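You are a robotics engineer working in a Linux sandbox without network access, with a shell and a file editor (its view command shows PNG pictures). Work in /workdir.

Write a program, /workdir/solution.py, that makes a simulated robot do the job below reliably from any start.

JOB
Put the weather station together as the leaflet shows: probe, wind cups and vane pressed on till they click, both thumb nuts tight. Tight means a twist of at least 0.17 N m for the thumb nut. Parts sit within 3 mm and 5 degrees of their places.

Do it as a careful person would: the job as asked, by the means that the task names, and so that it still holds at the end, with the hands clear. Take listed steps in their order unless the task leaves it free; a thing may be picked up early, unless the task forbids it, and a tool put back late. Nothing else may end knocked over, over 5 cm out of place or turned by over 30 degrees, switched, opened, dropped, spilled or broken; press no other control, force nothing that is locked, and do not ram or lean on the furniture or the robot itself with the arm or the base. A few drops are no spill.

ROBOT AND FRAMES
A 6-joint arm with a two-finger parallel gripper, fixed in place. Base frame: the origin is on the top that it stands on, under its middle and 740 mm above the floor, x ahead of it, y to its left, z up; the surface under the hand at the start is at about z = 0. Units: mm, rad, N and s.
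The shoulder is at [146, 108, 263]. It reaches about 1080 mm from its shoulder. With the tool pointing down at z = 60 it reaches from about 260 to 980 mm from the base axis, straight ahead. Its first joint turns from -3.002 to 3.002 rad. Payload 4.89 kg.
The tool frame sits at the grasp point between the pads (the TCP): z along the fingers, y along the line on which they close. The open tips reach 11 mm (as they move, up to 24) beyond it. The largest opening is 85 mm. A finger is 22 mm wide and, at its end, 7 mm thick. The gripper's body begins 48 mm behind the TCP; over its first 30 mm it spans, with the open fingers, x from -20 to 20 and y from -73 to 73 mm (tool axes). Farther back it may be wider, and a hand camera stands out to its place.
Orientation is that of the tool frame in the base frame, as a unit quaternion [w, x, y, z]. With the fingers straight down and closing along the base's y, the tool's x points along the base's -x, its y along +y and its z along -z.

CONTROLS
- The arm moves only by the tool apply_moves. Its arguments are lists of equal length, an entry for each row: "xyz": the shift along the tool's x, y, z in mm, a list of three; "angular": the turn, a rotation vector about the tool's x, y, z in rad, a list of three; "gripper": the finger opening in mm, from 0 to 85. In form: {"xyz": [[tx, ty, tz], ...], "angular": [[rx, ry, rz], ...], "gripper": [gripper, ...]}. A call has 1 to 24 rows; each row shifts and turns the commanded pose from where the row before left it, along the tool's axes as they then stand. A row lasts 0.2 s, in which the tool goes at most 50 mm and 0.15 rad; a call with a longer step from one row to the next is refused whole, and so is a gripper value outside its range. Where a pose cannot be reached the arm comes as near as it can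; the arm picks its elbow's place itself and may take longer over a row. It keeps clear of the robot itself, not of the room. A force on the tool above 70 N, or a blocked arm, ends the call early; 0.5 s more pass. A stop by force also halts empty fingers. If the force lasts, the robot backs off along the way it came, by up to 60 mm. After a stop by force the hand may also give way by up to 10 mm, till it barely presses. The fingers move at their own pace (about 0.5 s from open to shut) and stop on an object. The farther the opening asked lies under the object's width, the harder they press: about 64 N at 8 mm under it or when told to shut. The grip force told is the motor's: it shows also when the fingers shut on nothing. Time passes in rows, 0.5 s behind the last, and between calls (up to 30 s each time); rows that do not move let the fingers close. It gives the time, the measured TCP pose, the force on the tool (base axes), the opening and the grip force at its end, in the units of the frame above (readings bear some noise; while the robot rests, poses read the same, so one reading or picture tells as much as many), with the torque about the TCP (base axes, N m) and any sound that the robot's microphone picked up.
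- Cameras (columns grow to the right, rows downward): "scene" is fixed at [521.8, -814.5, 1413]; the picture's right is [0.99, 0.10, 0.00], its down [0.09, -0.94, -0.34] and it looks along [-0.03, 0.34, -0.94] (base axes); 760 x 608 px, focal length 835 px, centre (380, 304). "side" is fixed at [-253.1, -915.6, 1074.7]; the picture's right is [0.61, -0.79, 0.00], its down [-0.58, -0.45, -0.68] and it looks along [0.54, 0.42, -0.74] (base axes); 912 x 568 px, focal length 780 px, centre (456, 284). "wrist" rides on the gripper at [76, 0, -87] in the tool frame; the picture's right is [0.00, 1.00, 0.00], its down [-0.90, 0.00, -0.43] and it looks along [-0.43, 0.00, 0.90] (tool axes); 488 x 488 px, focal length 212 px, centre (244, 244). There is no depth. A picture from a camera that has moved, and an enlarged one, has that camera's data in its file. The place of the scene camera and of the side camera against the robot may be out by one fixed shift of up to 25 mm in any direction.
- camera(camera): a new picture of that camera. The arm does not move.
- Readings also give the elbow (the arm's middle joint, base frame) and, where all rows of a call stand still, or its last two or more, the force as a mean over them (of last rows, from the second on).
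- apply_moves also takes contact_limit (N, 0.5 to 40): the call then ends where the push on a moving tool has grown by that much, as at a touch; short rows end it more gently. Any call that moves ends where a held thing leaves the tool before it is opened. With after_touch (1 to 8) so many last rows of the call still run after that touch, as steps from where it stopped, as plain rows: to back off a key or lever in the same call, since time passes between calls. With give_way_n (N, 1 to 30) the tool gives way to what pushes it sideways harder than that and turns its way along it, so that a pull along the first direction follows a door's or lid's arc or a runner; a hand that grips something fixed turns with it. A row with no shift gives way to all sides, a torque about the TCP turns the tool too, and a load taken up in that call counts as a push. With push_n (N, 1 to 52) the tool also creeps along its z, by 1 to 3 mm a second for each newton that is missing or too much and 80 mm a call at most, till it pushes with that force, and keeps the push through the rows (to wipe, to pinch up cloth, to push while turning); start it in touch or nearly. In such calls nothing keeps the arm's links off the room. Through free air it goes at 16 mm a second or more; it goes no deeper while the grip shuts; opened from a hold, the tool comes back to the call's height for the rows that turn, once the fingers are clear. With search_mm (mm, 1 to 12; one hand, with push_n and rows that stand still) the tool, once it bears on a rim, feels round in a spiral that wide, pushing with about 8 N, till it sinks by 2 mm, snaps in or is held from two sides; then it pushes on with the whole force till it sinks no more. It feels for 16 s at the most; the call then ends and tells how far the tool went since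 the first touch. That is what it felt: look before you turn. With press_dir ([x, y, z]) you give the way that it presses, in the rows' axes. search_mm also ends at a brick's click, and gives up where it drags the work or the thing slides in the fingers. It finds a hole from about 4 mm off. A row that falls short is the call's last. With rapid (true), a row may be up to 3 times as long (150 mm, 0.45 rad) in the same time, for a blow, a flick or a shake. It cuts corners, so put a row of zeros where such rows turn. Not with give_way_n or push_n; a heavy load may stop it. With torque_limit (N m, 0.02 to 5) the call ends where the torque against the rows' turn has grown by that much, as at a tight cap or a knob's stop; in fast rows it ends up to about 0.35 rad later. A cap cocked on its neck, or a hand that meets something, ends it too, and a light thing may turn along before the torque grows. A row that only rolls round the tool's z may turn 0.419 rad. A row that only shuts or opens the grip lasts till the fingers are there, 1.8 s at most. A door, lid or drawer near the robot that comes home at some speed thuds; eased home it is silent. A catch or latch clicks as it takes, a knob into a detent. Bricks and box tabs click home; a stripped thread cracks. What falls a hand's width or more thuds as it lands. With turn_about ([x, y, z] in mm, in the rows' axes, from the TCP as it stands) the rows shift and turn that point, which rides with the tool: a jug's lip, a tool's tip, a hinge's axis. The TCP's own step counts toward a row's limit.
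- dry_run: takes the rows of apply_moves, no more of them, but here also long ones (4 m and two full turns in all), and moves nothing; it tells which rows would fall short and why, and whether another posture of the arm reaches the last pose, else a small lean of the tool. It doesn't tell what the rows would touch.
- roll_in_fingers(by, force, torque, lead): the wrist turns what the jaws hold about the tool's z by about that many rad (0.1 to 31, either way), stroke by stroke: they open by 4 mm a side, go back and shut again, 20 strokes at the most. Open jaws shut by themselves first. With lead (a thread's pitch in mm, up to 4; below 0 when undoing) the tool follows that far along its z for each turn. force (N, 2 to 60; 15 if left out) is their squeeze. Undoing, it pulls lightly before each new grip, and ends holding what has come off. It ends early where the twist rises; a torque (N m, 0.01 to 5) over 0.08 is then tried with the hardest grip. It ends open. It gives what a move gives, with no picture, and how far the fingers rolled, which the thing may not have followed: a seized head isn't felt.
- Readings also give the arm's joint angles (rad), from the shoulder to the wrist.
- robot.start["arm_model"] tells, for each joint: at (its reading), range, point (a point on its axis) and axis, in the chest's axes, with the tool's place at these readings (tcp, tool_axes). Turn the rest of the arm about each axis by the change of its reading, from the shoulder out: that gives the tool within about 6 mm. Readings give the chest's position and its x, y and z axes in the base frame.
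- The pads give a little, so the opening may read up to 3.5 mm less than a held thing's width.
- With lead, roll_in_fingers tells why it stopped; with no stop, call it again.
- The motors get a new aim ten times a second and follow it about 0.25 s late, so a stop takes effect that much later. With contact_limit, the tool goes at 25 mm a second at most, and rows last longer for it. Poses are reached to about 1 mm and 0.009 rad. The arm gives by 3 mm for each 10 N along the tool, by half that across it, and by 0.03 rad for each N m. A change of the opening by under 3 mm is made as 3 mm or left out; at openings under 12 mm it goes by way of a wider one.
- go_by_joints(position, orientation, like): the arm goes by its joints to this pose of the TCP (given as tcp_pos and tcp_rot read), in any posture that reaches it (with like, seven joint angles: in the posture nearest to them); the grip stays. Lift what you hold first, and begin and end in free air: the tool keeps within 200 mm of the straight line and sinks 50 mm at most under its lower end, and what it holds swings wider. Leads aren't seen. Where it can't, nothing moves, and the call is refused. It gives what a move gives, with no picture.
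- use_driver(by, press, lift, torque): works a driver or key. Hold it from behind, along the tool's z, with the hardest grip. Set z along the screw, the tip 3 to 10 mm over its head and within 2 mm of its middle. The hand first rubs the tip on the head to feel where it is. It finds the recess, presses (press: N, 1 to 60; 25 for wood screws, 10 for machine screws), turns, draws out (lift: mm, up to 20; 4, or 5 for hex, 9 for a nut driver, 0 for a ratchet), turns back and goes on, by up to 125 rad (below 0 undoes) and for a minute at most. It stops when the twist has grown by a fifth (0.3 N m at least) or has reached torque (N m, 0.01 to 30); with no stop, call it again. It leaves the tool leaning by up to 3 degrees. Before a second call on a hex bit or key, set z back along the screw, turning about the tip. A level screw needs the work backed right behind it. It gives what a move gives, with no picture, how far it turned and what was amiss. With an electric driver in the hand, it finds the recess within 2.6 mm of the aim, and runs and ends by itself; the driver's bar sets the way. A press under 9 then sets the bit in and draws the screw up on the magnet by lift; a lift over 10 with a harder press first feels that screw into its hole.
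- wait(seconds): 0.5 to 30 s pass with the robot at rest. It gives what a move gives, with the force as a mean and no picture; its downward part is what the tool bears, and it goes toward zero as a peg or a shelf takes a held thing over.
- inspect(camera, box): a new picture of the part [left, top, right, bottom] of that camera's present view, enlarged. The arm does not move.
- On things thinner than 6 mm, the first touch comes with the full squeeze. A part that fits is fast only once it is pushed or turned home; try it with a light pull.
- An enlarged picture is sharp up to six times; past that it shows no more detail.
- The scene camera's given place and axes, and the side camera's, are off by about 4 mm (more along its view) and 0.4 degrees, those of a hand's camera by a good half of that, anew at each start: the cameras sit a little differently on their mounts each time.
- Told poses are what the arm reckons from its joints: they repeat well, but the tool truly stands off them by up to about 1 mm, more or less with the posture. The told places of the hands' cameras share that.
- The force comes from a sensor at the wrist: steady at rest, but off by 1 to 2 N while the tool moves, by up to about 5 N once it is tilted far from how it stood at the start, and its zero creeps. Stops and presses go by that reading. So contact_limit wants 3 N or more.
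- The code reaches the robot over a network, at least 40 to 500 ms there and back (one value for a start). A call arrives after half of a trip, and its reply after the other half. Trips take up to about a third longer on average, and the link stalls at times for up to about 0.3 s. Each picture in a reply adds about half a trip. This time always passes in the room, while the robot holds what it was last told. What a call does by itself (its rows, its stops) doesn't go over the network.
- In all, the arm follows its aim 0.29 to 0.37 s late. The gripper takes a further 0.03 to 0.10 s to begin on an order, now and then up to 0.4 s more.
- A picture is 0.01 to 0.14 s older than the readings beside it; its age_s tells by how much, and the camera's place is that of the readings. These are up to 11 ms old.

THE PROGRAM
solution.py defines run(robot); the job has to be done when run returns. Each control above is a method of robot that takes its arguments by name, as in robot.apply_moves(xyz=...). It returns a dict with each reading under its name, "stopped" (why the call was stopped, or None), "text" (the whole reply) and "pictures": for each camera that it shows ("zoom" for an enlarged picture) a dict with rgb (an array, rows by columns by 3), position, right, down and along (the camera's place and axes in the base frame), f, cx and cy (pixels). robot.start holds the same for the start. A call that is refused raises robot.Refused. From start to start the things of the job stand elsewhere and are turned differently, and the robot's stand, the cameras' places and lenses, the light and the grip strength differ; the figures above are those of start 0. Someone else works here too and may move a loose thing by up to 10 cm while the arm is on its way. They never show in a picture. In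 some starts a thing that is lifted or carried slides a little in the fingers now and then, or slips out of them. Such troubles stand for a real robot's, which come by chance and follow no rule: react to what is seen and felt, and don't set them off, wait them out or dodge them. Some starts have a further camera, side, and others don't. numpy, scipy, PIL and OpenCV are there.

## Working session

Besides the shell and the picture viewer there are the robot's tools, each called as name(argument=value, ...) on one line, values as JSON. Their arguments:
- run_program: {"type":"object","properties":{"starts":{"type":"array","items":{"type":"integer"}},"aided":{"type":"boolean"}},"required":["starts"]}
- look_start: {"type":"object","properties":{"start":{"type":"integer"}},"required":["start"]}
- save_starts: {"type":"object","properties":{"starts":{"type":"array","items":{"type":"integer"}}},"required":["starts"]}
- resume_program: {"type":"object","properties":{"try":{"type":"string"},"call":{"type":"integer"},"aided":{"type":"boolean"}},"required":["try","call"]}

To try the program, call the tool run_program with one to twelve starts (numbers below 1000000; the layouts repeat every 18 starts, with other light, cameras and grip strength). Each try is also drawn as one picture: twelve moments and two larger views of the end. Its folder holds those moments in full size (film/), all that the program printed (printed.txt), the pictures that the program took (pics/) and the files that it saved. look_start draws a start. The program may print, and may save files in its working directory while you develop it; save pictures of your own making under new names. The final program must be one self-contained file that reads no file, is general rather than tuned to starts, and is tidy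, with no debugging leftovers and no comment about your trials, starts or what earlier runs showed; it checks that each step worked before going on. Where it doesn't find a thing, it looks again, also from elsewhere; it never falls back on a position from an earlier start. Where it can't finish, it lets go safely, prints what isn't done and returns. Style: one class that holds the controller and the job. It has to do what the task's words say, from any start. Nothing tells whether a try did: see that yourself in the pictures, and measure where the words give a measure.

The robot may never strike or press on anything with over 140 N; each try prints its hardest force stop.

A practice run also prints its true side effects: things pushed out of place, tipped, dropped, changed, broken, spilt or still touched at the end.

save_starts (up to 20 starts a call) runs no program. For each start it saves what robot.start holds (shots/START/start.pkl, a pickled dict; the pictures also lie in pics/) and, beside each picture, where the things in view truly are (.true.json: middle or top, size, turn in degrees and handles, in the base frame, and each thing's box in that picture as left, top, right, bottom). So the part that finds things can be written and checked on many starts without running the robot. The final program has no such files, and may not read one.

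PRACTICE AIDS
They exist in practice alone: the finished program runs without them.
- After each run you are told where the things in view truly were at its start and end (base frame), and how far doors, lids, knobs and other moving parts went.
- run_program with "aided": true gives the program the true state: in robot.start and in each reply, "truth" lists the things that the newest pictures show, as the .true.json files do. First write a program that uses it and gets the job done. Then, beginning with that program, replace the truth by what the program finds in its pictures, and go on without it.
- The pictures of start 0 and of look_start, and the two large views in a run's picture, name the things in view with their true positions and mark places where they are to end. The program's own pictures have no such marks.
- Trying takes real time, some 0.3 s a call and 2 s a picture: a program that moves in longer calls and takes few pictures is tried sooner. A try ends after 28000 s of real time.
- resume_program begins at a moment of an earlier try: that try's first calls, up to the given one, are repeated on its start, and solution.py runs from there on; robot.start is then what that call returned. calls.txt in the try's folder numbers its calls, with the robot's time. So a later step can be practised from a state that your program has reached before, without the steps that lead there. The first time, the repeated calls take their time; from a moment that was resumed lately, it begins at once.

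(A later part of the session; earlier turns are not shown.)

View /workdir/dev/view/a.png

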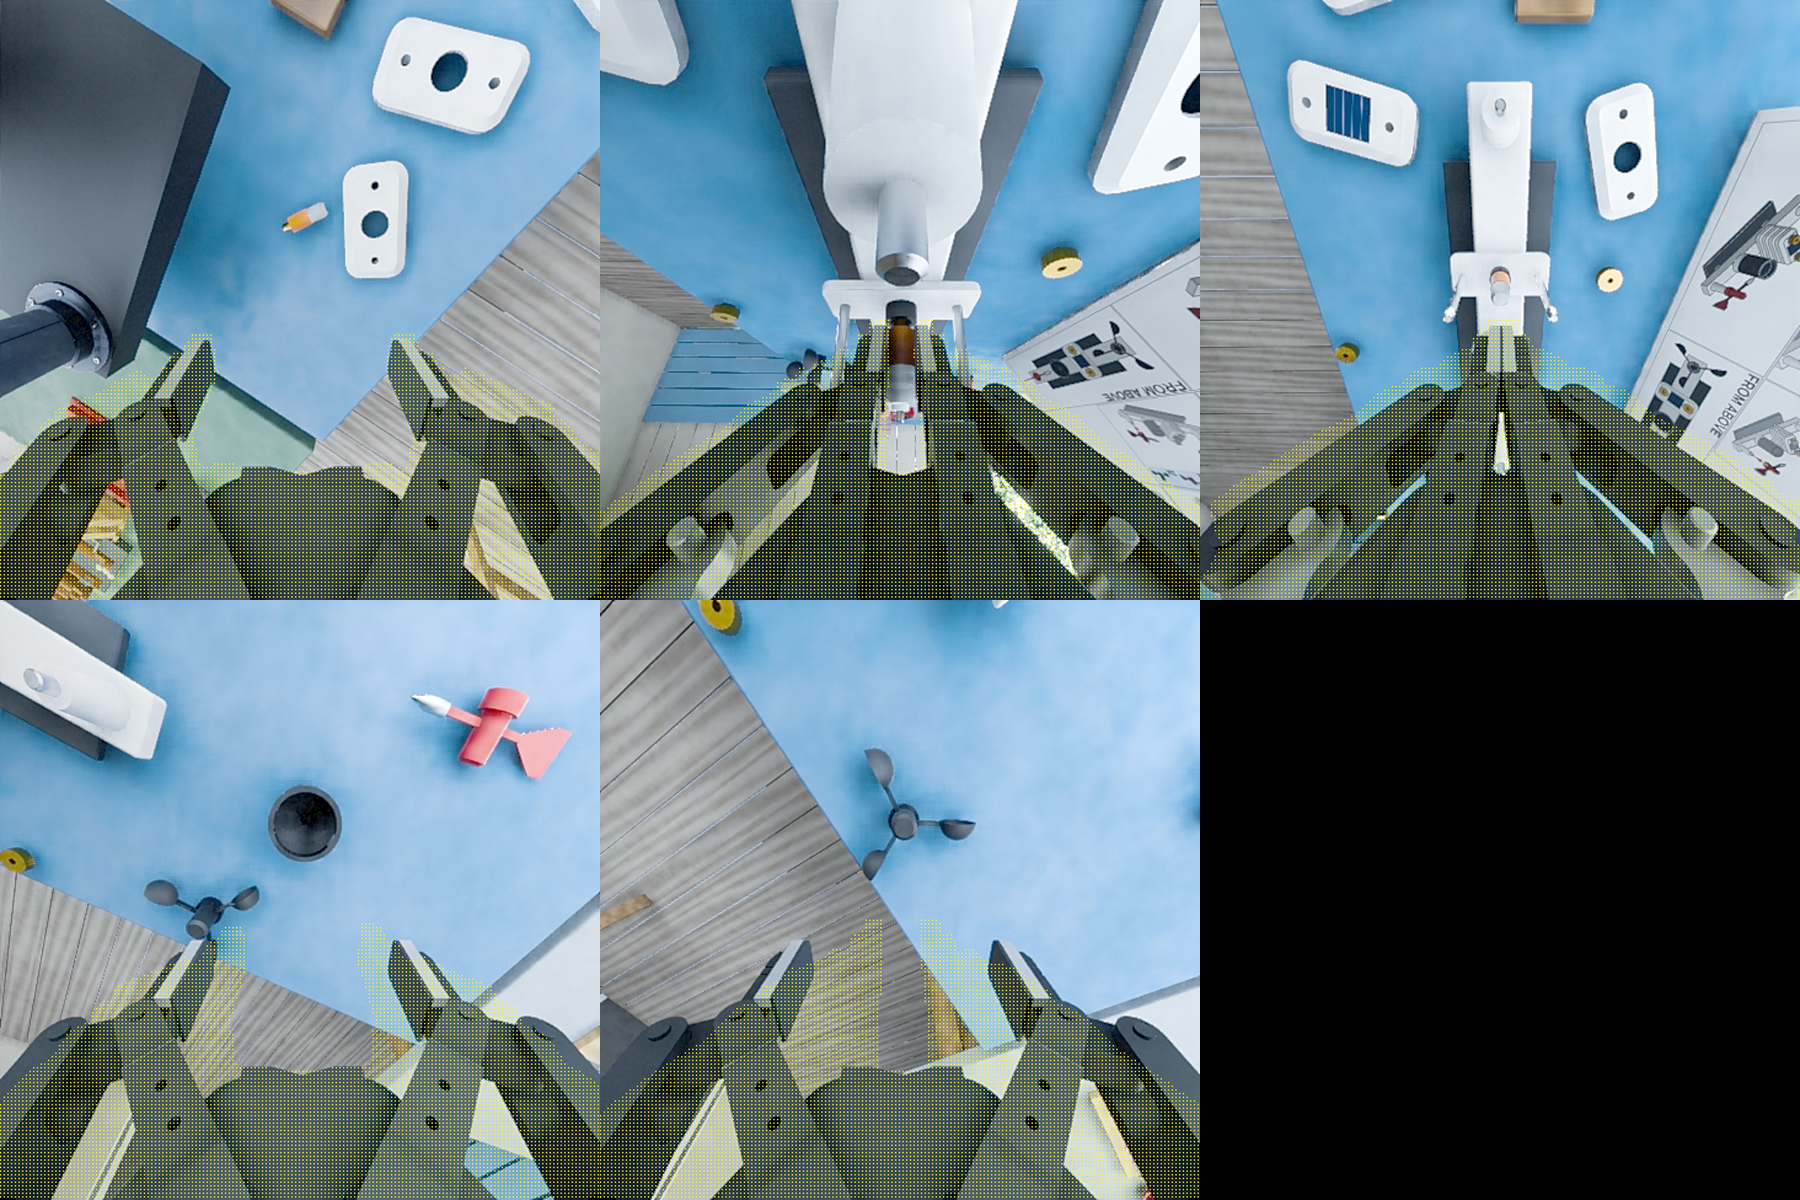

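```bash
cd /workdir && wc -l dev/src/* && cat dev/src/60_ctrl.py
```

```text
  187 dev/src/10_geom.py
  123 dev/src/20_parts.py
  110 dev/src/25_arm.py
  113 dev/src/30_vision.py
  167 dev/src/40_detect.py
   65 dev/src/50_plan.py
  612 dev/src/60_ctrl.py
 1377 total


# ---------------------------------------------------------------- the controller

APPROACH, SAFE_HEIGHT, WIDE_OPEN = 45, 400, 85
NUT_TORQUE, THREAD_PITCH, PRESS_FORCE = .26, 1, 54


class Assembler:
    """Drives the robot through the job. A step that goes wrong raises RuntimeError and is tried anew."""

    def __init__(self, robot):
        self.robot, self.clicked = robot, False
        self.note(robot.start)
        self.opening = WIDE_OPEN
        self.lenses = {name: make_view(robot.start["pictures"][name]) for name in ("wrist", "scene")}
        self.mount = inverse(self.tool) @ self.lenses["wrist"].told
        self.fixes = {name: np.eye(4) for name in self.lenses}
        self.station = self.leaflet = self.held = self.overview = None
        self.things, self.fitted, self.bearings = [], [], []

    # ------------------------------------------------------------ moving

    def note(self, reply):
        self.tool = pose(reply["tcp_pos"], Rotation.from_quat(np.roll(reply["tcp_rot"], -1)).as_rotvec())
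        self.joints = np.delete(reply["joint angles"], 2)
        self.width, self.force = reply["gripper_width"], np.array(reply["ft_force"])
        self.clicked |= any(sound in str(reply.get("heard")) for sound in ("snap", "click"))
        return reply

    def send(self, *poses, **options):
        """Moves the tool along straight lines through these poses; tells whether a touch ended the move."""
        path = [self.tool]
        for goal in poses:
            start = path[-1]
            count = int(max(apart(start, goal) / 45, norm(turn_of(inverse(start) @ goal)) / .14)) + 1
            path += [between(start, goal, (k + 1) / count) for k in range(count)]
        rows = [inverse(a) @ b for a, b in zip(path, path[1:])]
        for first in range(0, len(rows), 24):
            batch = rows[first:first + 24]
            reply = self.note(self.robot.apply_moves(
                xyz=[row[:3, 3].round(3).tolist() for row in batch],
                angular=[turn_of(row).round(5).tolist() for row in batch],
                gripper=[float(self.opening)] * len(batch), **options))
            if reply["stopped"]:
                if "contact_limit" in options and "as much as was asked" in reply["stopped"]:
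                    return True
                raise RuntimeError(reply["stopped"])
        return False

    def settle(self, goal, tolerance=.35):
        """Corrects the tool's pose until it reads as the goal."""
        for _ in range(5):
            miss = self.tool[:3, 3] - goal[:3, 3]
            if norm(miss * (1, 1, .4)) < tolerance and norm(turn_of(inverse(goal) @ self.tool)) < .008:
                return
            self.send(goal, goal)

    def set_fingers(self, opening):
        if opening != self.opening:
            self.opening = opening
            self.send(*[self.tool] * 4)

    def held_thing(self):
        return thing_at(self.held.kind, self.tool @ self.held.frame)

    def table(self):
        """The height of the table top as the arm reckons it."""
        return self.station.frame[2, 3]

    def built(self):
        """The station with what is fitted to it."""
        if not self.station:
            return []
        return [self.station] + [thing_at(each.kind, self.station.frame @ each.frame) for each in self.fitted]

    def obstacles(self, without=None):
        solids = STAND + shape_of(*self.built(), *(thing for thing in self.things if thing is not without))
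        return solids + (shape_of(self.leaflet) if self.leaflet else [])

    def room(self, path, opening, solids, load=None, margins=None):
        """The narrowest gap that the hand, its load and the arm leave at these joint angles."""
        if any(joints is None for joints in path):
            return -99.
        hand = hand_balls(round(opening))
        if load:
            points = carry(load.frame, PARTS[load.kind].points)
            hand = np.vstack([hand, np.c_[points, np.ones(len(points))]])
        spheres = np.vstack([np.vstack([moved(links(joints)[-1], hand) + (0, 0, 0, margin), arm_balls(joints)])
                             for joints, margin in zip(path, margins or [0] * len(path))])
        return min(clearance(spheres, solids), (spheres[:, 2] - spheres[:, 3] + 8 * (spheres[:, 3] < 7)).min() - 1)

    def route(self, goal):
        """Joint angles along a free way to the goal, as low as may be, or None."""
        end, solids, opening = joints_for(goal), self.obstacles(), self.width
        if self.room([end], opening, solids, self.held) < 1:
            return None
        least = min(1, self.room([self.joints], opening, solids, self.held) - 2)
        for berth, outward, height in product((18, 5), (0, 130, -130), (0, 130, 180, 230, 290, 350, 430)):
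            stops = [self.joints, lifted(self.tool, height, outward), lifted(goal, height, outward), end]
            if any(joints is None for joints in stops):
                continue
            path = sweep(stops)
            tools = [links(joints)[-1] for joints in path]
            margins = [berth * min(1, apart(tool, tools[0]) / 90, apart(tool, goal) / 90) for tool in tools]
            if self.room(path, opening, solids, self.held, margins) > least:
                return path
        return None

    def travel(self, goal):
        """Goes to the goal through free air; tells whether there was a way."""
        path = self.route(goal)
        if path is None:
            return False
        model_error = self.tool[:3, 3] - links(self.joints)[-1][:3, 3]
        tools = [pose(model_error * (1 - k / len(path))) @ links(joints)[-1] for k, joints in enumerate(path)]
        self.send(*tools[1:], goal)
        if apart(self.tool, goal) > 12:
            raise RuntimeError("the arm did not get where it was sent")
        return True

    def travel_to_any(self, choices, suits=lambda goal: True):
        """Goes to the cheapest of these (pose, cost) choices that suits and can be reached."""
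        ranked = [(cost + np.abs(joints - self.joints)[[0, 3, 4, 5]].sum() / 3 + strain(joints), k, goal)
                  for k, (goal, cost) in enumerate(choices) if (joints := joints_for(goal)) is not None]
        return any(map(self.travel, islice((goal for cost, _, goal in sorted(ranked) if cost < 99 and suits(goal)), 30)))

    # ------------------------------------------------------------ looking

    def look(self, camera="wrist", points=None):
        """A new picture, enlarged round these points if any are given, with the robot marked in it."""
        if points is None:
            picture = self.robot.camera(camera=camera)["pictures"][camera]
        else:
            lens = self.lenses[camera]
            pixels = project(lens, points, self.tool @ self.mount @ self.fixes[camera])
            limit = np.array(lens.rgb.shape[1::-1])
            size = int(np.clip(np.ptp(pixels, axis=0).max() + 14, limit.max() / 6 + 1, limit.min()))
            corner = np.clip((pixels.min(0) + pixels.max(0) - size) / 2, 0, limit - size).astype(int)
            picture = self.robot.inspect(camera=camera, box=np.r_[corner, corner + size].tolist())["pictures"]["zoom"]
        view = make_view(picture, self.fixes[camera])
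        view.hiders = placed(self.tool, hand_shape(self.width))
        if camera == "wrist":
            blank_out(view, np.zeros((0, 4)), view.hiders)
        else:
            body = np.vstack([arm_balls(self.joints), moved(self.tool, hand_balls(WIDE_OPEN))])
            blank_out(view, body + (0, 0, 0, 8 if self.station else 20), STAND)
        return view

    def look_down_at(self, point, distance):
        """Takes the hand camera to where nothing hides this point from it; tells whether there was a way."""
        hiders = STAND + (shape_of(self.leaflet) if self.leaflet else [])

        def unhidden(tool):
            sight_line = balls(point + Z * 15, carry(tool, CAMERA[:3, 3]), 0, 40)
            return clearance(sight_line, hiders) > 8

        return self.travel_to_any(viewpoints(point, distance), unhidden)

    def measure(self, thing, view, slack, pivot=None, lift=.15):
        """Refines the pose of a thing, known to `slack` mm across and `lift` upward; returns the share of edges found."""
        others = [each for each in self.built() + self.things if each is not thing]
        view.hiders = view.hiders + shape_of(*others, *([self.held_thing()] if self.held else []))
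        pivot, start = pose(middle_of(thing) if pivot is None else pivot), thing.frame
        tip = .04 if thing.kind == "vane" else lift / 50
        values, share = fit_edges([view], PARTS[thing.kind].shape, lambda v, seen: (nudged(start, pivot, v), seen.frame),
                                  (slack, slack, lift, tip, tip, slack / PARTS[thing.kind].radius), slack)
        if share > .4:
            thing.frame = nudged(start, pivot, values)
        return share

    def update_things(self, view, centre, radius):
        """Replaces what is known of the loose things round a point by what this view shows."""
        blank_out(view, np.zeros((0, 4)), shape_of(*self.built()) + (shape_of(self.leaflet)[:1] if self.leaflet else []))
        found = [thing_at(each.kind, raised(each.frame, self.table()), each.score)
                 for each in detect(view, LOOSE, centre, radius)]
        bare = colour_maps(view)["table"] > 0

        def superseded(old):
            covered = outline(view, old)
            return (covered.any() and bare[covered].mean() > .6) or any(
                (covered & outline(view, new)).sum() > .25 * covered.sum() > 0 for new in found)

        self.things = [old for old in self.things if not superseded(old)] + found
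        return found

    def survey(self):
        """Puts a scene picture together from two with the arm in different places."""
        if self.tool[2, 3] < 150:
            self.travel_to_any((raised(self.tool, height), -height / 100) for height in (100, 200))
        view = self.look("scene")
        if not self.bearings:
            sighted = detect(view, ["station", "plate", "vane", "funnel", "wheel"], SHOULDER * (1, 1, 0), 1050)
            self.bearings = [np.arctan2(*(middle_of(each) - SHOULDER)[1::-1]) for each in sighted if each.score > .55]
            self.bearings = self.bearings or [self.joints[0] + .3]
        asides = []
        for bearing in np.linspace(min(self.bearings), max(self.bearings), 7):
            goal = spin(Z, bearing) @ pose((440, 0, SAFE_HEIGHT)) @ DOWN
            goal[:2, 3] += SHOULDER[:2]
            trial = SimpleNamespace(**{**vars(view), "shown": np.ones_like(view.shown)})
            blank_out(trial, arm_balls(joints_for(goal)) + (0, 0, 0, 25), [])
            asides.append((goal, 400 * np.mean((trial.shown + view.shown) == 0)))
        self.travel_to_any(asides)
        second = self.look("scene")
        view.rgb = np.where(second.shown[..., None] > 0, second.rgb, view.rgb)
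        view.shown, view.hiders = np.maximum(view.shown, second.shown), []
        self.overview = view
        return view

    def find_station(self):
        """Finds the station in the scene camera, then measures it with the hand camera."""
        self.station = None
        for _ in range(3):
            view = self.survey()
            for rough in detect(view, ["station"], SHOULDER * (1, 1, 0), 1050)[:2]:
                self.leaflet = self.leaflet or self.find_leaflet(view, rough)
                if self.look_down_at(middle_of(rough), 400):
                    close = self.look()
                    for station in detect(close, ["station"], middle_of(rough), 130)[:1]:
                        if self.measure(station, close, 5) > .4:
                            self.station = station
                            return rough
        raise RuntimeError("the station is not to be seen")

    @staticmethod
    def find_leaflet(view, station):
        view = SimpleNamespace(**{**vars(view), "shown": view.shown.copy()})
        blank_out(view, np.zeros((0, 4)), shape_of(station))

        def faces_station(frame):
            away = (frame[:3, 3] - middle_of(station))[:2]
            return norm(away) > 140 and unit(away) @ frame[:2, 1] > .7

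        best = None
        for leaflet in detect(view, ["leaflet"], middle_of(station), 540, faces_station):
            start = leaflet.frame
            values, share = fit_edges([view], PARTS["leaflet"].shape, lambda v, seen: (nudged(start, start, v), seen.frame),
                                      (15, 15, 1, 1e-3, 1e-3, .1), 16)
            if not best or leaflet.score + share > best.score:
                best = thing_at("leaflet", nudged(start, start, values) if share > .3 else start, leaflet.score + share)
        return best

    def calibrate(self):
        """Finds the hand camera's true place on the gripper from views of the station from all sides."""
        views, start = [], self.station.frame
        points = carry(start, list(product((-35, 115), (-45, 45), (50, ROD_TOP))))
        first = yaw_of(self.tool @ DOWN) + self.joints[5]
        for turn, lean in ((2.4, 0), (1.6, .6), (.8, 0), (0, .6), (-.8, 0), (-1.6, .6), (-2.4, 0)):
            facing = spin(Z, first + turn) @ spin(Y, -lean) @ DOWN
            if any(self.travel(facing_point(facing, points.mean(0), distance)) for distance in (215, 260)):
                views.append(self.look("wrist", points))
        if len(views) < 3:
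            raise RuntimeError("the hand cannot get round the station")
        values, share = fit_edges(views, PARTS["station"].shape,
                                  lambda v, seen: (nudged(start, start, v), seen.told @ pose(v[6:9], v[9:])),
                                  (4, 4, 2, .002, .002, .02, 2.5, 2.5, 4, .005, .005, .005), 6)
        if share < .45:
            raise RuntimeError("the views of the station do not agree")
        self.station.frame, self.fixes["wrist"] = nudged(start, start, values), pose(values[6:9], values[9:])

    def register_overview(self, rough):
        """Corrects the scene camera's place so that it shows the station where it truly is."""
        view = self.overview
        start = pose((middle_of(self.station) - middle_of(rough)) * (1, 1, 0)) @ view.frame
        values, share = fit_edges([view], PARTS["station"].shape, lambda v, seen: (self.station.frame, pose(v) @ start),
                                  (4, 4, 12), 6)
        view.frame = pose(values) @ start if share > .3 else start
        self.fixes["scene"] = inverse(view.told) @ view.frame

    def prepare(self):
        self.send(raised(self.tool, max(0, SAFE_HEIGHT - self.tool[2, 3])))
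        rough = self.find_station()
        self.calibrate()
        self.register_overview(rough)
        self.leaflet = self.find_leaflet(self.overview, self.station)
        self.update_things(self.overview, middle_of(self.station), 900)
< truncated lines 286-352 >
....5) < .4:
            raise RuntimeError(f"the {thing.kind} is no longer where it was")
        goal = thing.frame @ plan.grasp
        self.send(backed(goal, 22))
        self.send(backed(goal, 4), contact_limit=6)
        if apart(self.tool, goal) < 7:
            self.settle(backed(goal, 3), .5)
            self.send(goal, contact_limit=6)
        if apart(self.tool, goal) > 2.5:
            self.send(backed(goal, APPROACH))
            raise RuntimeError(f"the fingers met something on their way to the {thing.kind}")
        self.set_fingers(model.width - 7)
        if not -4 < self.width - model.width < 2:
            self.set_fingers(plan.opening)
            self.send(backed(goal, APPROACH))
            raise RuntimeError(f"the fingers did not close on the {thing.kind}")
        self.things = [other for other in self.things if other is not thing]
        self.held = thing_at(thing.kind, inverse(self.tool) @ thing.frame)
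        self.held.frame[1, 3] -= carry(self.held.frame, Z * model.pinch)[1]
        self.send(raised(self.tool, 14 if thing.frame[2, 3] > DECK else 2))
        self.send(backed(self.tool, APPROACH))
        self.measure_held()

    def measure_held(self):
        """Measures how the held thing sits in the fingers."""
        model, start = PARTS[self.held.kind], self.held.frame
        if self.width < model.width - 4.5:
            raise RuntimeError(f"the {self.held.kind} has slipped out of the fingers")
        view = self.look("wrist", carry(self.tool @ start, model.points))
        view.hiders = view.hiders + shape_of(*self.built())
        pivot = pose(carry(start, Z * model.pinch))
        values, share = fit_edges([view], model.shape, lambda v, seen: (self.tool @ nudged(start, pivot, v), seen.frame),
                                  (1.5, .3, 1, .01, .04, .015), 2)
        if share < .4:
            raise RuntimeError(f"the {self.held.kind} does not sit in the fingers as it should")
        self.held.frame = nudged(start, pivot, values)

    def holding_at(self, frame):
        """The tool pose that puts the held thing in this pose."""
        return frame @ inverse(self.held.frame)

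    def let_go(self):
        """Opens the fingers and draws them back; returns the thing where it was left."""
        thing, self.held = self.held_thing(), None
        self.set_fingers(PARTS[thing.kind].width + 10)
        self.send(backed(self.tool, APPROACH))
        return thing

    def parking(self, kind):
        """The poses in which a thing can lie on bare table in easy reach, with a cost for each."""
        model, solids, spots = PARTS[kind], self.obstacles(), []
        bare = colour_maps(self.overview)["table"] > 0
        for x, y in product(range(-360, 450, 40), range(-200, 250, 40)):
            spot = carry(self.station.frame, (x, y, 0))
            pixels = project(self.overview, spot + COMPASS * (model.radius + 25)).astype(int)
            if in_picture(self.overview, pixels).all() and bare[pixels[:, 1], pixels[:, 0]].mean() > .9:
                gap = clearance(balls(spot, spot + Z * 60, model.radius + 30, 3), solids)
                spots.append((abs(norm((spot - SHOULDER)[:2]) - 600) / 100 - gap / 15 + 3, x, y, gap))
        spots = [(cost, self.station.frame @ pose((x, y, 0))) for cost, x, y, gap in sorted(spots) if gap > -10][:15:3]
        return [(spot @ spin(Z, turn) @ pose(-carry(rest, model.middle) * (1, 1, 0)) @ rest, cost)
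                for (cost, spot), rest, turn in product(spots, model.rests, np.arange(12) * PI / 6)]

    def put_down(self, step):
        """Lays the held thing on the table, if possible so that it can be fitted from there."""
        solids = self.obstacles()
        goals = [(raised(tool, 25), cost + 3 * (PI - lean_of(tool)) ** 2) for frame, cost in self.parking(step.kind)
                 for tool in [self.holding_at(frame)]]

        def roomy(goal):
            return self.room([joints_for(raised(goal, -25)), joints_for(backed(goal, 25))], self.width + 10, solids) > -.5

        def handy(goal):
            thing = thing_at(step.kind, raised(goal, -25) @ self.held.frame)
            return roomy(goal) and self.plan(thing, self.seats(step), step.rise)

        if not (self.travel_to_any(sorted(goals, key=lambda goal: goal[1])[:40], handy) or self.travel_to_any(goals, roomy)):
            raise RuntimeError(f"there is nowhere to put the {step.kind} down")
        if not self.send(raised(self.tool, -33), contact_limit=4) and self.room([self.joints], 0, []) > 3:
            raise RuntimeError(f"the {step.kind} did not meet the table")
        self.things.append(self.let_go())

    # ------------------------------------------------------------ fitting things

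    def seats(self, step):
        """The poses in which a part may be set on its place, with a cost for each; the vane may be turned later."""
        period = PARTS[step.kind].period
        turns = np.arange(0, 2 * PI - .01, period if 0 < period < 2 * PI else PI / 6)
        return [(self.station.frame @ step.seat @ spin(Z, turn), 2 * (period == 2 * PI and turn > 0)) for turn in turns]

    def check_station(self, step, seat):
        """Measures the station afresh round a place, with the held thing carried above or just beside it."""
        hover = self.holding_at(raised(self.station.frame @ seat, step.rise + 25))
        away = unit((hover[:3, 3] - carry(hover, CAMERA[:3, 3])) * (1, 1, 0))
        mark = step.seat[:3, 3] + Z * step.rise

        def edges_shown(tool):
            hiders = placed(tool, hand_shape(self.width) + shape_of(self.held)) + shape_of(*self.built()[1:])
            view = SimpleNamespace(**{**vars(self.lenses["wrist"]), "frame": tool @ self.mount, "hiders": hiders})
            seen = visible_edges(view, PARTS["station"].shape, self.station.frame)
            return (seen.scale * np.exp(-norm(seen.points - mark) / 40)).sum()

        if not any(map(self.travel, sorted((pose(away * shift) @ hover for shift in (0, 25, 50, 75)),
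                                           key=edges_shown, reverse=True))):
            raise RuntimeError("there is no free way to the station")
        points = carry(self.station.frame, mark + np.array(list(product((-50, 50), (-45, 45), (-30, 0)))))
        if self.measure(self.station, self.look("wrist", points), 1.5, carry(self.station.frame, mark)) < .4:
            raise RuntimeError("the station is no longer where it was")

    def set_on(self, step, seat):
        """Lowers the held thing onto its place by touch; where it catches at the entry, tries round about."""
        for attempt, offset in enumerate((0 * X, 0 * X, X, -X, Y, -Y)):
            if attempt < 2:
                self.check_station(step, seat)
            frame = self.station.frame @ pose(.9 * offset) @ seat
            if not self.travel(self.holding_at(raised(frame, step.rise + 15))):
                raise RuntimeError(f"there is no free way to the {step.name}'s place")
            self.measure_held()
            above = self.holding_at(raised(frame, step.rise + 3))
            if not self.send(above, contact_limit=5):
                self.settle(above)
                self.send(raised(self.tool, -step.rise - 7), contact_limit=7)
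            if (inverse(frame) @ self.held_thing().frame)[2, 3] < step.rest + 1.8:
                return
            self.send(raised(above, 12), contact_limit=15)
        raise RuntimeError(f"the {step.name} does not go on")

    def press(self, limit):
        """Pushes straight down in small steps until it clicks or the force reaches the limit, then eases off."""
        start, unloaded, depth = self.tool, self.force, 0
        while not self.clicked and depth < 36 and norm(self.force - unloaded) < limit:
            depth += 2
            self.send(*[raised(self.tool, -2)] * 2)
        self.send(raised(self.tool, depth - (start - self.tool)[2, 3]))

    def misfit(self, step, frame):
        """How far a part in this pose, in the station's frame, is off its seat: across, upward and in angle."""
        off, period = inverse(step.seat) @ frame, PARTS[step.kind].period
        return norm(off[:2, 3]), off[2, 3], max(lean_of(off), abs(wrap(yaw_of(off), period)) if period else 0)

    def bring(self, step, thing):
        """Takes a part to its place and leaves it there; where it lies awkwardly, only lays it somewhere better."""
        plan = self.plan(thing, self.seats(step), step.rise)
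        if not plan:
            plan = self.plan(thing, self.parking(thing.kind), 0)
            if not plan:
                raise RuntimeError(f"the fingers cannot get at the {step.name}")
            self.pick(thing, plan)
            return self.put_down(step)
        seat = inverse(self.station.frame) @ plan.target
        self.pick(thing, plan)
        self.clicked = False
        self.set_on(step, seat)
        if step.fastening == "click" and self.misfit(step, seat)[2] < .05:
            self.press(24)
        self.fitted.append(thing_at(step.kind, inverse(self.station.frame) @ self.let_go().frame))

    def check_part(self):
        """Measures the part last set on the station; where it is not there, forgets it and says so."""
        part_on = self.fitted.pop()
        thing = thing_at(part_on.kind, self.station.frame @ part_on.frame)
        self.things.append(thing)
        seen = self.look_down_at(middle_of(thing), 190)
        self.things.pop()
        if seen and self.measure(thing, self.look("wrist", carry(thing.frame, PARTS[thing.kind].points)), 1.5, lift=1.5) > .4:
            self.fitted.append(thing_at(thing.kind, inverse(self.station.frame) @ thing.frame))
        else:
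            raise RuntimeError(f"the {thing.kind} is not on the station")

    def hover_over(self, step, height, opening):
        """Takes the upright hand above a part's place, with these open fingers' tips `height` above its seat."""
        goal = self.station.frame @ step.seat @ pose(Z * (height + tip_reach(opening)))
        if not self.travel_to_any((goal @ spin(Z, turn) @ DOWN, 0) for turn in np.arange(12) * PI / 6):
            raise RuntimeError(f"there is no free way to the {step.name}")
        self.set_fingers(opening)
        return goal @ spin(Z, yaw_of(inverse(goal) @ self.tool @ DOWN)) @ DOWN

    def press_home(self, step):
        """Presses on the part's top with the shut fingers until it clicks."""
        top = PARTS[step.kind].shape[0].z[0] + max(body.z[1] for body in PARTS[step.kind].shape if not body.frame[:3, 3].any())
        above = self.hover_over(step, top + 40, 0)
        self.send(backed(above, -40 + step.rest + 5))
        self.settle(backed(above, -40 + step.rest + 5))
        self.send(backed(above, -44), contact_limit=4)
        self.press(PRESS_FORCE)
        self.send(above)
        if not self.clicked:
            raise RuntimeError(f"the {step.name} did not click")

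    def tighten(self, step):
        """Runs the nut down its rod until the twist reaches the torque."""
        model, height = PARTS["nut"], self.misfit(step, self.fitted[-1].frame)[1]
        above = self.hover_over(step, height + model.pinch - model.bite + APPROACH, model.width + 10)
        self.send(backed(above, 16 - APPROACH))
        self.settle(backed(above, 16 - APPROACH))
        if self.send(backed(above, -APPROACH), contact_limit=6):
            raise RuntimeError(f"the fingers met something at the {step.name}")
        self.settle(backed(above, -APPROACH))
        for _ in range(3):
            reply = self.note(self.robot.roll_in_fingers(by=25, force=15, torque=NUT_TORQUE, lead=THREAD_PITCH))
            if reply["stopped"] or (inverse(self.station.frame @ step.seat) @ self.tool)[2, 3] < tip_reach(model.width) + 1.5:
                break
        self.opening = model.width + 10
        self.send(backed(self.tool, APPROACH))
        self.fitted[-1].frame = step.seat
        if "torque" not in str(reply["stopped"]):
            raise RuntimeError(f"the {step.name} did not come tight")

    # ------------------------------------------------------------ the job

    def recover(self, step):
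        """Gets the hand clear and empty, and makes sure of where the station is."""
        if self.held and self.width < PARTS[self.held.kind].width - 4.5:
            self.held = None
        if not self.held:
            self.set_fingers(min(WIDE_OPEN, self.width + 6))
            self.send(backed(self.tool, 25), contact_limit=20)
        self.send(raised(self.tool, np.clip(190 - self.tool[2, 3], 0, 110)), contact_limit=20)
        if not self.look_down_at(middle_of(self.station), 400):
            raise RuntimeError("there is no free way to the station")
        view, known = self.look(), self.station.frame
        if self.measure(self.station, view, 3) < .5:
            self.station.frame = known
            for found in detect(view, ["station"], middle_of(self.station), 200, lambda frame: frame[:3, 0] @ known[:3, 0] > .5)[:1]:
                self.station.frame = raised(found.frame, known[2, 3])
                self.measure(self.station, self.look(), 5)
        if self.held:
            self.put_down(step)

    def fit(self, index, step):
        """Carries out one step of the leaflet, in as many rounds as it takes."""
        trouble, fastened = None, not step.fastening
        for _ in range(12):
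            try:
                if trouble:
                    self.recover(step)
                trouble = None
                if len(self.fitted) == index:
                    self.bring(step, self.find(step.kind))
                    continue
                self.check_part()
                across, upward, angle = self.misfit(step, self.fitted[-1].frame)
                fastened |= step.fastening == "click" and self.clicked
                if across < 2 and angle < .07 and upward < 1.5 and fastened:
                    return
                if across < 2 and angle < (.07 if step.kind == "vane" else .12) and step.fastening:
                    (self.press_home if step.fastening == "click" else self.tighten)(step)
                    fastened = True
                else:
                    self.things.append(thing_at(step.kind, self.station.frame @ self.fitted.pop().frame))
                    self.bring(step, self.things[-1])
            except (RuntimeError, self.robot.Refused) as error:
                trouble = error
                print(f"{step.name}: {error}")
        raise RuntimeError(f"the {step.name} could not be fitted")

    def work(self):
        done = 0
        try:
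            self.prepare()
            for done, step in enumerate(STEPS):
                self.fit(done, step)
            done = len(STEPS)
        except (RuntimeError, self.robot.Refused) as error:
            print(f"Stopped: {error}. Not done: {', '.join(step.name for step in STEPS[done:])}.")
        if done == len(STEPS):
            print("The weather station is assembled.")


def run(robot):
    Assembler(robot).work()
```

```bash
cd /workdir && cat dev/src/10_geom.py dev/src/20_parts.py
```

```text
"""Assembles the weather station: probe, louver plates, lid, thumb nuts, funnel, cups and vane.

Parts are found by colour and outline, measured by fitting their edges in enlarged pictures of
the hand camera, measured again in the fingers, and set in place by touch.
Lengths are in mm, angles in rad, forces in N; poses are 4 x 4 matrices.
"""
from functools import lru_cache
from itertools import islice, product
from types import SimpleNamespace

import cv2
import numpy as np
from scipy.spatial.transform import Rotation

PI = np.pi
X, Y, Z = np.eye(3)
COMPASS = np.array([(np.cos(angle), np.sin(angle), 0) for angle in (np.arange(16) + .5) * PI / 8])


# ---------------------------------------------------------------- poses

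def pose(at=(0, 0, 0), turn=(0, 0, 0)):
    """The pose with this place and this rotation vector."""
    out = np.eye(4)
    out[:3, :3] = cv2.Rodrigues(np.array(turn, float))[0]
    out[:3, 3] = at
    return out


def spin(axis, angle):
    return pose(turn=axis * angle)


def inverse(frame):
    out = np.eye(4)
    out[:3, :3] = frame[:3, :3].T
    out[:3, 3] = -frame[:3, :3].T @ frame[:3, 3]
    return out


def carry(frame, points):
    return np.asarray(points, float) @ frame[:3, :3].T + frame[:3, 3]


def turn_of(frame):
    return Rotation.from_matrix(frame[:3, :3]).as_rotvec()


def yaw_of(frame):
    return np.arctan2(frame[1, 0], frame[0, 0])


def lean_of(frame):
    """The angle between a frame's z and the vertical."""
    return np.arccos(np.clip(frame[2, 2], -1, 1))


def wrap(angle, period=2 * PI):
    return (angle + period / 2) % period - period / 2


def norm(vector):
    return np.linalg.norm(vector, axis=-1)


def unit(vector):
    return vector / np.maximum(norm(vector), 1e-9)[..., None]


def apart(a, b):
    return norm(a[:3, 3] - b[:3, 3])


def raised(frame, height):
    return pose(Z * height) @ frame


def backed(tool, distance):
    return tool @ pose(Z * -distance)


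def nudged(frame, pivot, values):
    """The frame shifted by values[:3] and turned by values[3:], along and about the axes of `pivot`."""
    return pivot @ pose(values[:3], values[3:6]) @ inverse(pivot) @ frame


def between(a, b, share):
    out = a @ pose(turn=share * turn_of(inverse(a) @ b))
    out[:3, 3] = a[:3, 3] + share * (b[:3, 3] - a[:3, 3])
    return out


# ---------------------------------------------------------------- shapes

def solid(z, r, colour=None, half=(0, 0), at=(0, 0, 0), turn=(0, 0, 0), low=None, top=None, side=None):
    """A cone, cylinder or rounded box: the rectangle `half`, widened by r, between the heights z.

    low, top and side mark its lower rim, upper rim and flanks as edges to be looked for:
    -1 darker inside than outside, 1 lighter inside, 0 any change of colour.
    """
    return SimpleNamespace(z=np.broadcast_to(z, 2).astype(float), r=np.broadcast_to(r, 2).astype(float),
                           colour=colour, half=np.array(half, float), frame=pose(at, turn),
                           low=low, top=top, side=side)


def bar(start, end, r, **looks):
    """A solid that runs from one point to another."""
    way = np.subtract(end, start, dtype=float)
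    turn = unit(np.cross(Z, way)) * np.arccos(way[2] / norm(way))
    return solid((0, norm(way)), r, at=start, turn=turn, **looks)


def rim(body, end, count=48):
    """Points, tangents and outward directions round one end of a solid, in the solid's frame."""
    angle = (np.arange(count) + .5) * 2 * PI / count
    out = np.c_[np.cos(angle), np.sin(angle), 0 * angle]
    corner = np.r_[body.half, 0]
    points = np.sign(out) * corner + body.r[end] * out
    if body.half.any():
        share = np.linspace(-.95, .95, count // 3)[:, None]
        points, out = [points[1::3]], [out[1::3]]
        for way, along in ((X, Y), (-X, Y), (Y, X), (-Y, X)):
            points.append(way * (corner + body.r[end]) + share * along * corner)
            out.append(way + 0 * share)
        points, out = np.vstack(points), np.vstack(out)
    return points + Z * body.z[end], np.cross(Z, out), out


def flanks(body, eye):
    """Points, tangents and outward directions on the two outlines of a cone seen from the eye."""
    slope = (body.r[1] - body.r[0]) / (body.z[1] - body.z[0])
    radius = body.r[0] + slope * (eye[2] - body.z[0])
    spread = np.arccos(np.clip(radius / max(norm(eye[:2]), 1e-6), -1, 1))
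    share = np.tile(np.linspace(.08, .92, 10), 2)[:, None]
    angle = np.arctan2(eye[1], eye[0]) + np.repeat([spread, -spread], 10)
    out = np.c_[np.cos(angle), np.sin(angle), 0 * angle]
    points = out * (body.r[0] + share * np.ptp(body.z) * slope) + Z * (body.z[0] + share * np.ptp(body.z))
    return points, unit(Z + slope * out), out


def corners(body):
    """Points whose convex hull is the solid."""
    ends = [np.sign(COMPASS) * np.append(body.half, 0) + r * COMPASS + Z * z for z, r in zip(body.z, body.r)]
    return carry(body.frame, np.vstack(ends))


def depth_in(body, points):
    """Roughly how far points lie inside a solid; below zero they are outside."""
    local = carry(inverse(body.frame), points)
    over = np.abs(local[..., :2]) - body.half
    across = norm(np.maximum(over, 0)) + np.minimum(over.max(-1), 0) - np.interp(local[..., 2], body.z, body.r)
    along = np.maximum(body.z[0] - local[..., 2], local[..., 2] - body.z[1])
    return -np.hypot(np.maximum(across, 0), np.maximum(along, 0)) - np.minimum(np.maximum(across, along), 0)


def placed(frame, solids):
    return [SimpleNamespace(**{**vars(body), "frame": frame @ body.frame}) for body in solids]


def swollen(solids, margin):
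    return [SimpleNamespace(**{**vars(body), "z": body.z + (-margin, margin), "r": body.r + margin}) for body in solids]


def edges_of(solids, eye):
    """The marked edges as rows of point, tangent, outward direction and tone."""
    rows = []
    for body in solids:
        found = [(rim(body, end), tone) for end, tone in enumerate((body.low, body.top)) if tone is not None]
        if body.side is not None:
            found.append((flanks(body, carry(inverse(body.frame), eye)), body.side))
        turn = body.frame[:3, :3].T
        rows += [np.c_[carry(body.frame, p), t @ turn, o @ turn, np.full(len(p), tone)] for (p, t, o), tone in found]
    return np.vstack(rows)


def in_sight(points, eye, solids, margin=0.):
    """Which points no solid hides from the eye."""
    steps = np.r_[.6, 1.2, 2, 3, np.arange(4.5, 40, 2), np.arange(40, 130, 4)]
    rays = points[:, None] + unit(eye - points)[:, None] * steps[:, None]
    seen = np.ones(len(points), bool)
    for body in solids:
        if np.ptp(body.z) > 0:
            middle = carry(body.frame, Z * body.z.mean())
            size = np.hypot(norm(body.half) + body.r.max(), np.ptp(body.z) / 2) + margin
            near = seen & (norm(np.cross(middle - points, unit(eye - points))) < size)
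            seen[near] = depth_in(body, rays[near]).max(1, initial=-99) < .05 - margin
    return seen


# ---------------------------------------------------------------- the parts
# Each has its origin in the middle of its underside and z upward as it is fitted.
# The station's origin lies on the table under the probe's socket, with x toward the vane's post.

ROD_Y, ROD_TOP, DECK, PLATE_HEIGHT, POST_TOP, PIN_TOP = 32, 131.5, 56, 16, 95, 107
SPEED_X, RAIN_X, VANE_X = -110, 85, 195


def station_shape():
    shape = [solid((0, 10), 2, "dark", (127, 48), (42.5, 0, 0)),
             solid((29, 50), 3, "white", (174.4, 18.9), (42.5, 0, 0), low=0, top=1),
             solid((50, DECK), 6.4, "white", (12.65, 35.6), top=1),
             solid((DECK, 66), 8.9, "dark", low=-1, top=-1, side=-1),
             solid((50, 63.9), 29.1, "white", at=X * RAIN_X, top=0),
             solid((63.9, 74), 24.5, "white", at=X * RAIN_X),
             solid((74, 76), (24.5, 22.5), "white", at=X * RAIN_X),
             solid(76, 11.9, "dark", at=X * RAIN_X, top=-1)]
    for y in (-ROD_Y, ROD_Y):
        shape += [solid((DECK, ROD_TOP - 1), 2.95, at=Y * y, side=0),
                  solid((ROD_TOP - 1, ROD_TOP), (2.95, 2), at=Y * y, top=0)]
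    for x, radius in ((SPEED_X, 3), (VANE_X, 4.5)):
        shape += [solid((50, POST_TOP), (14, 10.05), "white", at=X * x, top=0, side=0),
                  solid((POST_TOP, PIN_TOP - 1), radius, at=X * x, side=0),
                  solid((PIN_TOP - 1, PIN_TOP), (radius, radius - 1.05), at=X * x, top=0)]
    return shape


def plate_shape(*middle):
    return [solid((0, 9), 14.8, "white", (12.25, 35.25), low=1, top=1),
            solid((9, PLATE_HEIGHT), (14.8, 6.8), "white", (12.25, 35.25)), *middle,
            *(solid(PLATE_HEIGHT, 3.6, at=Y * y, top=-1) for y in (-ROD_Y, ROD_Y))]


def hub_shape(colour):
    return [solid((0, 12.4), 14.95, colour, low=0, top=0, side=0), solid((12.4, 47), 11, colour, side=0),
            solid((47, 50), (11, 8), colour, top=0, side=0)]


def wheel_shape():
    steps = np.radians([0, 22.5, 45, 67.5, 89])
    arm = [solid(16.9 * np.sin(pair), 16.9 * np.cos(pair), "black", at=(50, 2, 19), turn=X * PI / 2,
                 low=0 if pair[0] == 0 else None, side=0) for pair in zip(steps, steps[1:])]
    arm.append(solid((16, 22), 0, "black", (12, 2), X * 22))
    return hub_shape("black") + [body for k in range(3) for body in placed(spin(Z, k * 2 * PI / 3), arm)]


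def vane_shape():
    boom = [solid((-44, 32), 3.3, "red", side=0), solid((-59.5, -44), 5.2, top=0, side=0),
            solid((-74, -59.5), (.3, 5.2), side=0)]
    fin = [solid((-1, 1), 0, "red", (4.3, (high - low) / 2), (x, 0, (high + low) / 2), X * PI / 2)
           for x, low, high in ((36.5, 17.6, 27.4), (45, 14, 33), (53.5, 10.5, 38.5), (62, 7.5, 43.5), (70.8, 7.5, 43.5))]
    rim_line = [(x, 0, z) for x, z in ((33, 19.5), (62, 7.4), (75.3, 7.4), (75.3, 43.6), (62, 43.6), (33, 24.8))]
    fin += [bar(start, end, 1, colour="red", side=0) for start, end in zip(rim_line, rim_line[1:])]
    return hub_shape("red") + placed(pose(Z * 21.8, Y * PI / 2), boom) + fin


def part(shape, colour, rests, period, **grip):
    """`rests` are the poses in which it may lie on the table; it looks the same after a turn by `period`.

    The fingers take it where it is `width` thick, at the height `pinch`, with their tips `bite` beyond.
    """
    hulls = np.array([corners(body) for body in shape])
    points = np.vstack([carry(body.frame, rim(body, end, 18)[0]) for body in shape for end in (0, 1)])
    points = points[np.unique((points / 5).round(), axis=0, return_index=True)[1]]
    middle = (hulls.min((0, 1)) + hulls.max((0, 1))) / 2 * (1 if period == 2 * PI else Z)
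    return SimpleNamespace(shape=shape, colour=colour, rests=rests, period=period, hulls=hulls, points=points,
                           middle=middle, radius=norm(hulls - middle).max(), **grip)


UPRIGHT = [np.eye(4)]
PARTS = {
    "station": part(station_shape(), "white", UPRIGHT, 2 * PI),
    "leaflet": part([solid((-3, 0), 0, "paper", (211, 152), (0, -20, 132), X * 1.05, top=0),
                     solid((0, 2), 0, None, (208, 92))], "paper", UPRIGHT, 2 * PI),
    "holder": part([solid((0, 9), 2, "orange", (26.5, 26.5)), solid((9, 23), 12, "orange", top=0, side=0),
                    solid(23, 5.25, top=-1)], "orange", UPRIGHT, PI / 2),
    "probe": part([solid((0, 1.4), (3.1, 4.3), low=0, side=0), solid((1.4, 9), 4.3, side=0),
                   solid((9, 29), 7.5, "orange", low=0, top=0, side=0), solid((29, 43), 7, "steel", side=0),
                   solid((43, 46), (7, 5), "steel", top=0, side=0)],
                  "orange", [pose(Z * 7.5, X * PI / 2)], 0, width=15, pinch=23, bite=11),
    "plate": part(plate_shape(solid(PLATE_HEIGHT, 0, "collar", (16, 17)), solid(PLATE_HEIGHT, 12.1, "bore", top=-1)),
                  "white", UPRIGHT, PI, width=54, pinch=7, bite=5.5),
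    "lid": part(plate_shape(solid((PLATE_HEIGHT, 17.1), 0, "cell", (15.95, 16.95), top=-1)), "white", UPRIGHT, PI,
                width=54, pinch=7, bite=5.5),
    "nut": part([solid((0, 4), 7), solid((4, 14), 12.3, "brass", low=0, top=0, side=0), solid(14, 3.3, top=-1)],
                "brass", UPRIGHT, 0, width=24.6, pinch=9, bite=5.5),
    "funnel": part([solid((0, 60), 28.95, "black", low=0, top=0, side=0), solid(60, 24.9, "black", top=0)],
                   "black", UPRIGHT, 0, width=58, pinch=46, bite=14),
    "wheel": part(wheel_shape(), "black", UPRIGHT, 2 * PI / 3, width=22, pinch=40, bite=11),
    "vane": part(vane_shape(), "red", [pose(Z * 16.8, X * 1.698) @ spin(Z, turn) for turn in (-.145, PI + .145)],
                 2 * PI, width=22, pinch=43, bite=10),
}
LOOSE = [kind for kind in PARTS if kind not in ("station", "leaflet")]


def step(name, kind, at, entry, rest=0., fastening=None):
    """A part's seat on the station. It first meets the station at the height `entry`, and when merely
    set on it rests `rest` above its seat, to be fastened there by a "click" or a "thread"."""
    return SimpleNamespace(name=name, kind=kind, seat=pose(at), rise=entry - at[2], rest=rest, fastening=fastening)


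STEPS = [step("probe", "probe", (0, 0, 57), 66, 5, "click"),
         *(step(f"louver plate {k + 1}", "plate", (0, 0, DECK + k * PLATE_HEIGHT), ROD_TOP) for k in range(3)),
         step("solar lid", "lid", (0, 0, DECK + 3 * PLATE_HEIGHT), ROD_TOP),
         *(step(f"thumb nut {k + 1}", "nut", (0, y, DECK + 4 * PLATE_HEIGHT), ROD_TOP, 5.7, "thread")
           for k, y in enumerate((-ROD_Y, ROD_Y))),
         step("rain funnel", "funnel", (RAIN_X, 0, 64), 76),
         step("wind cups", "wheel", (SPEED_X, 0, POST_TOP), PIN_TOP, 1.6, "click"),
         step("wind vane", "vane", (VANE_X, 0, POST_TOP), PIN_TOP, 1.6, "click")]


def thing_at(kind, frame, score=1.):
    return SimpleNamespace(kind=kind, frame=frame, score=score)


def middle_of(thing):
    return carry(thing.frame, PARTS[thing.kind].middle)


def shape_of(*things):
    return [body for thing in things for body in placed(thing.frame, PARTS[thing.kind].shape)]
```

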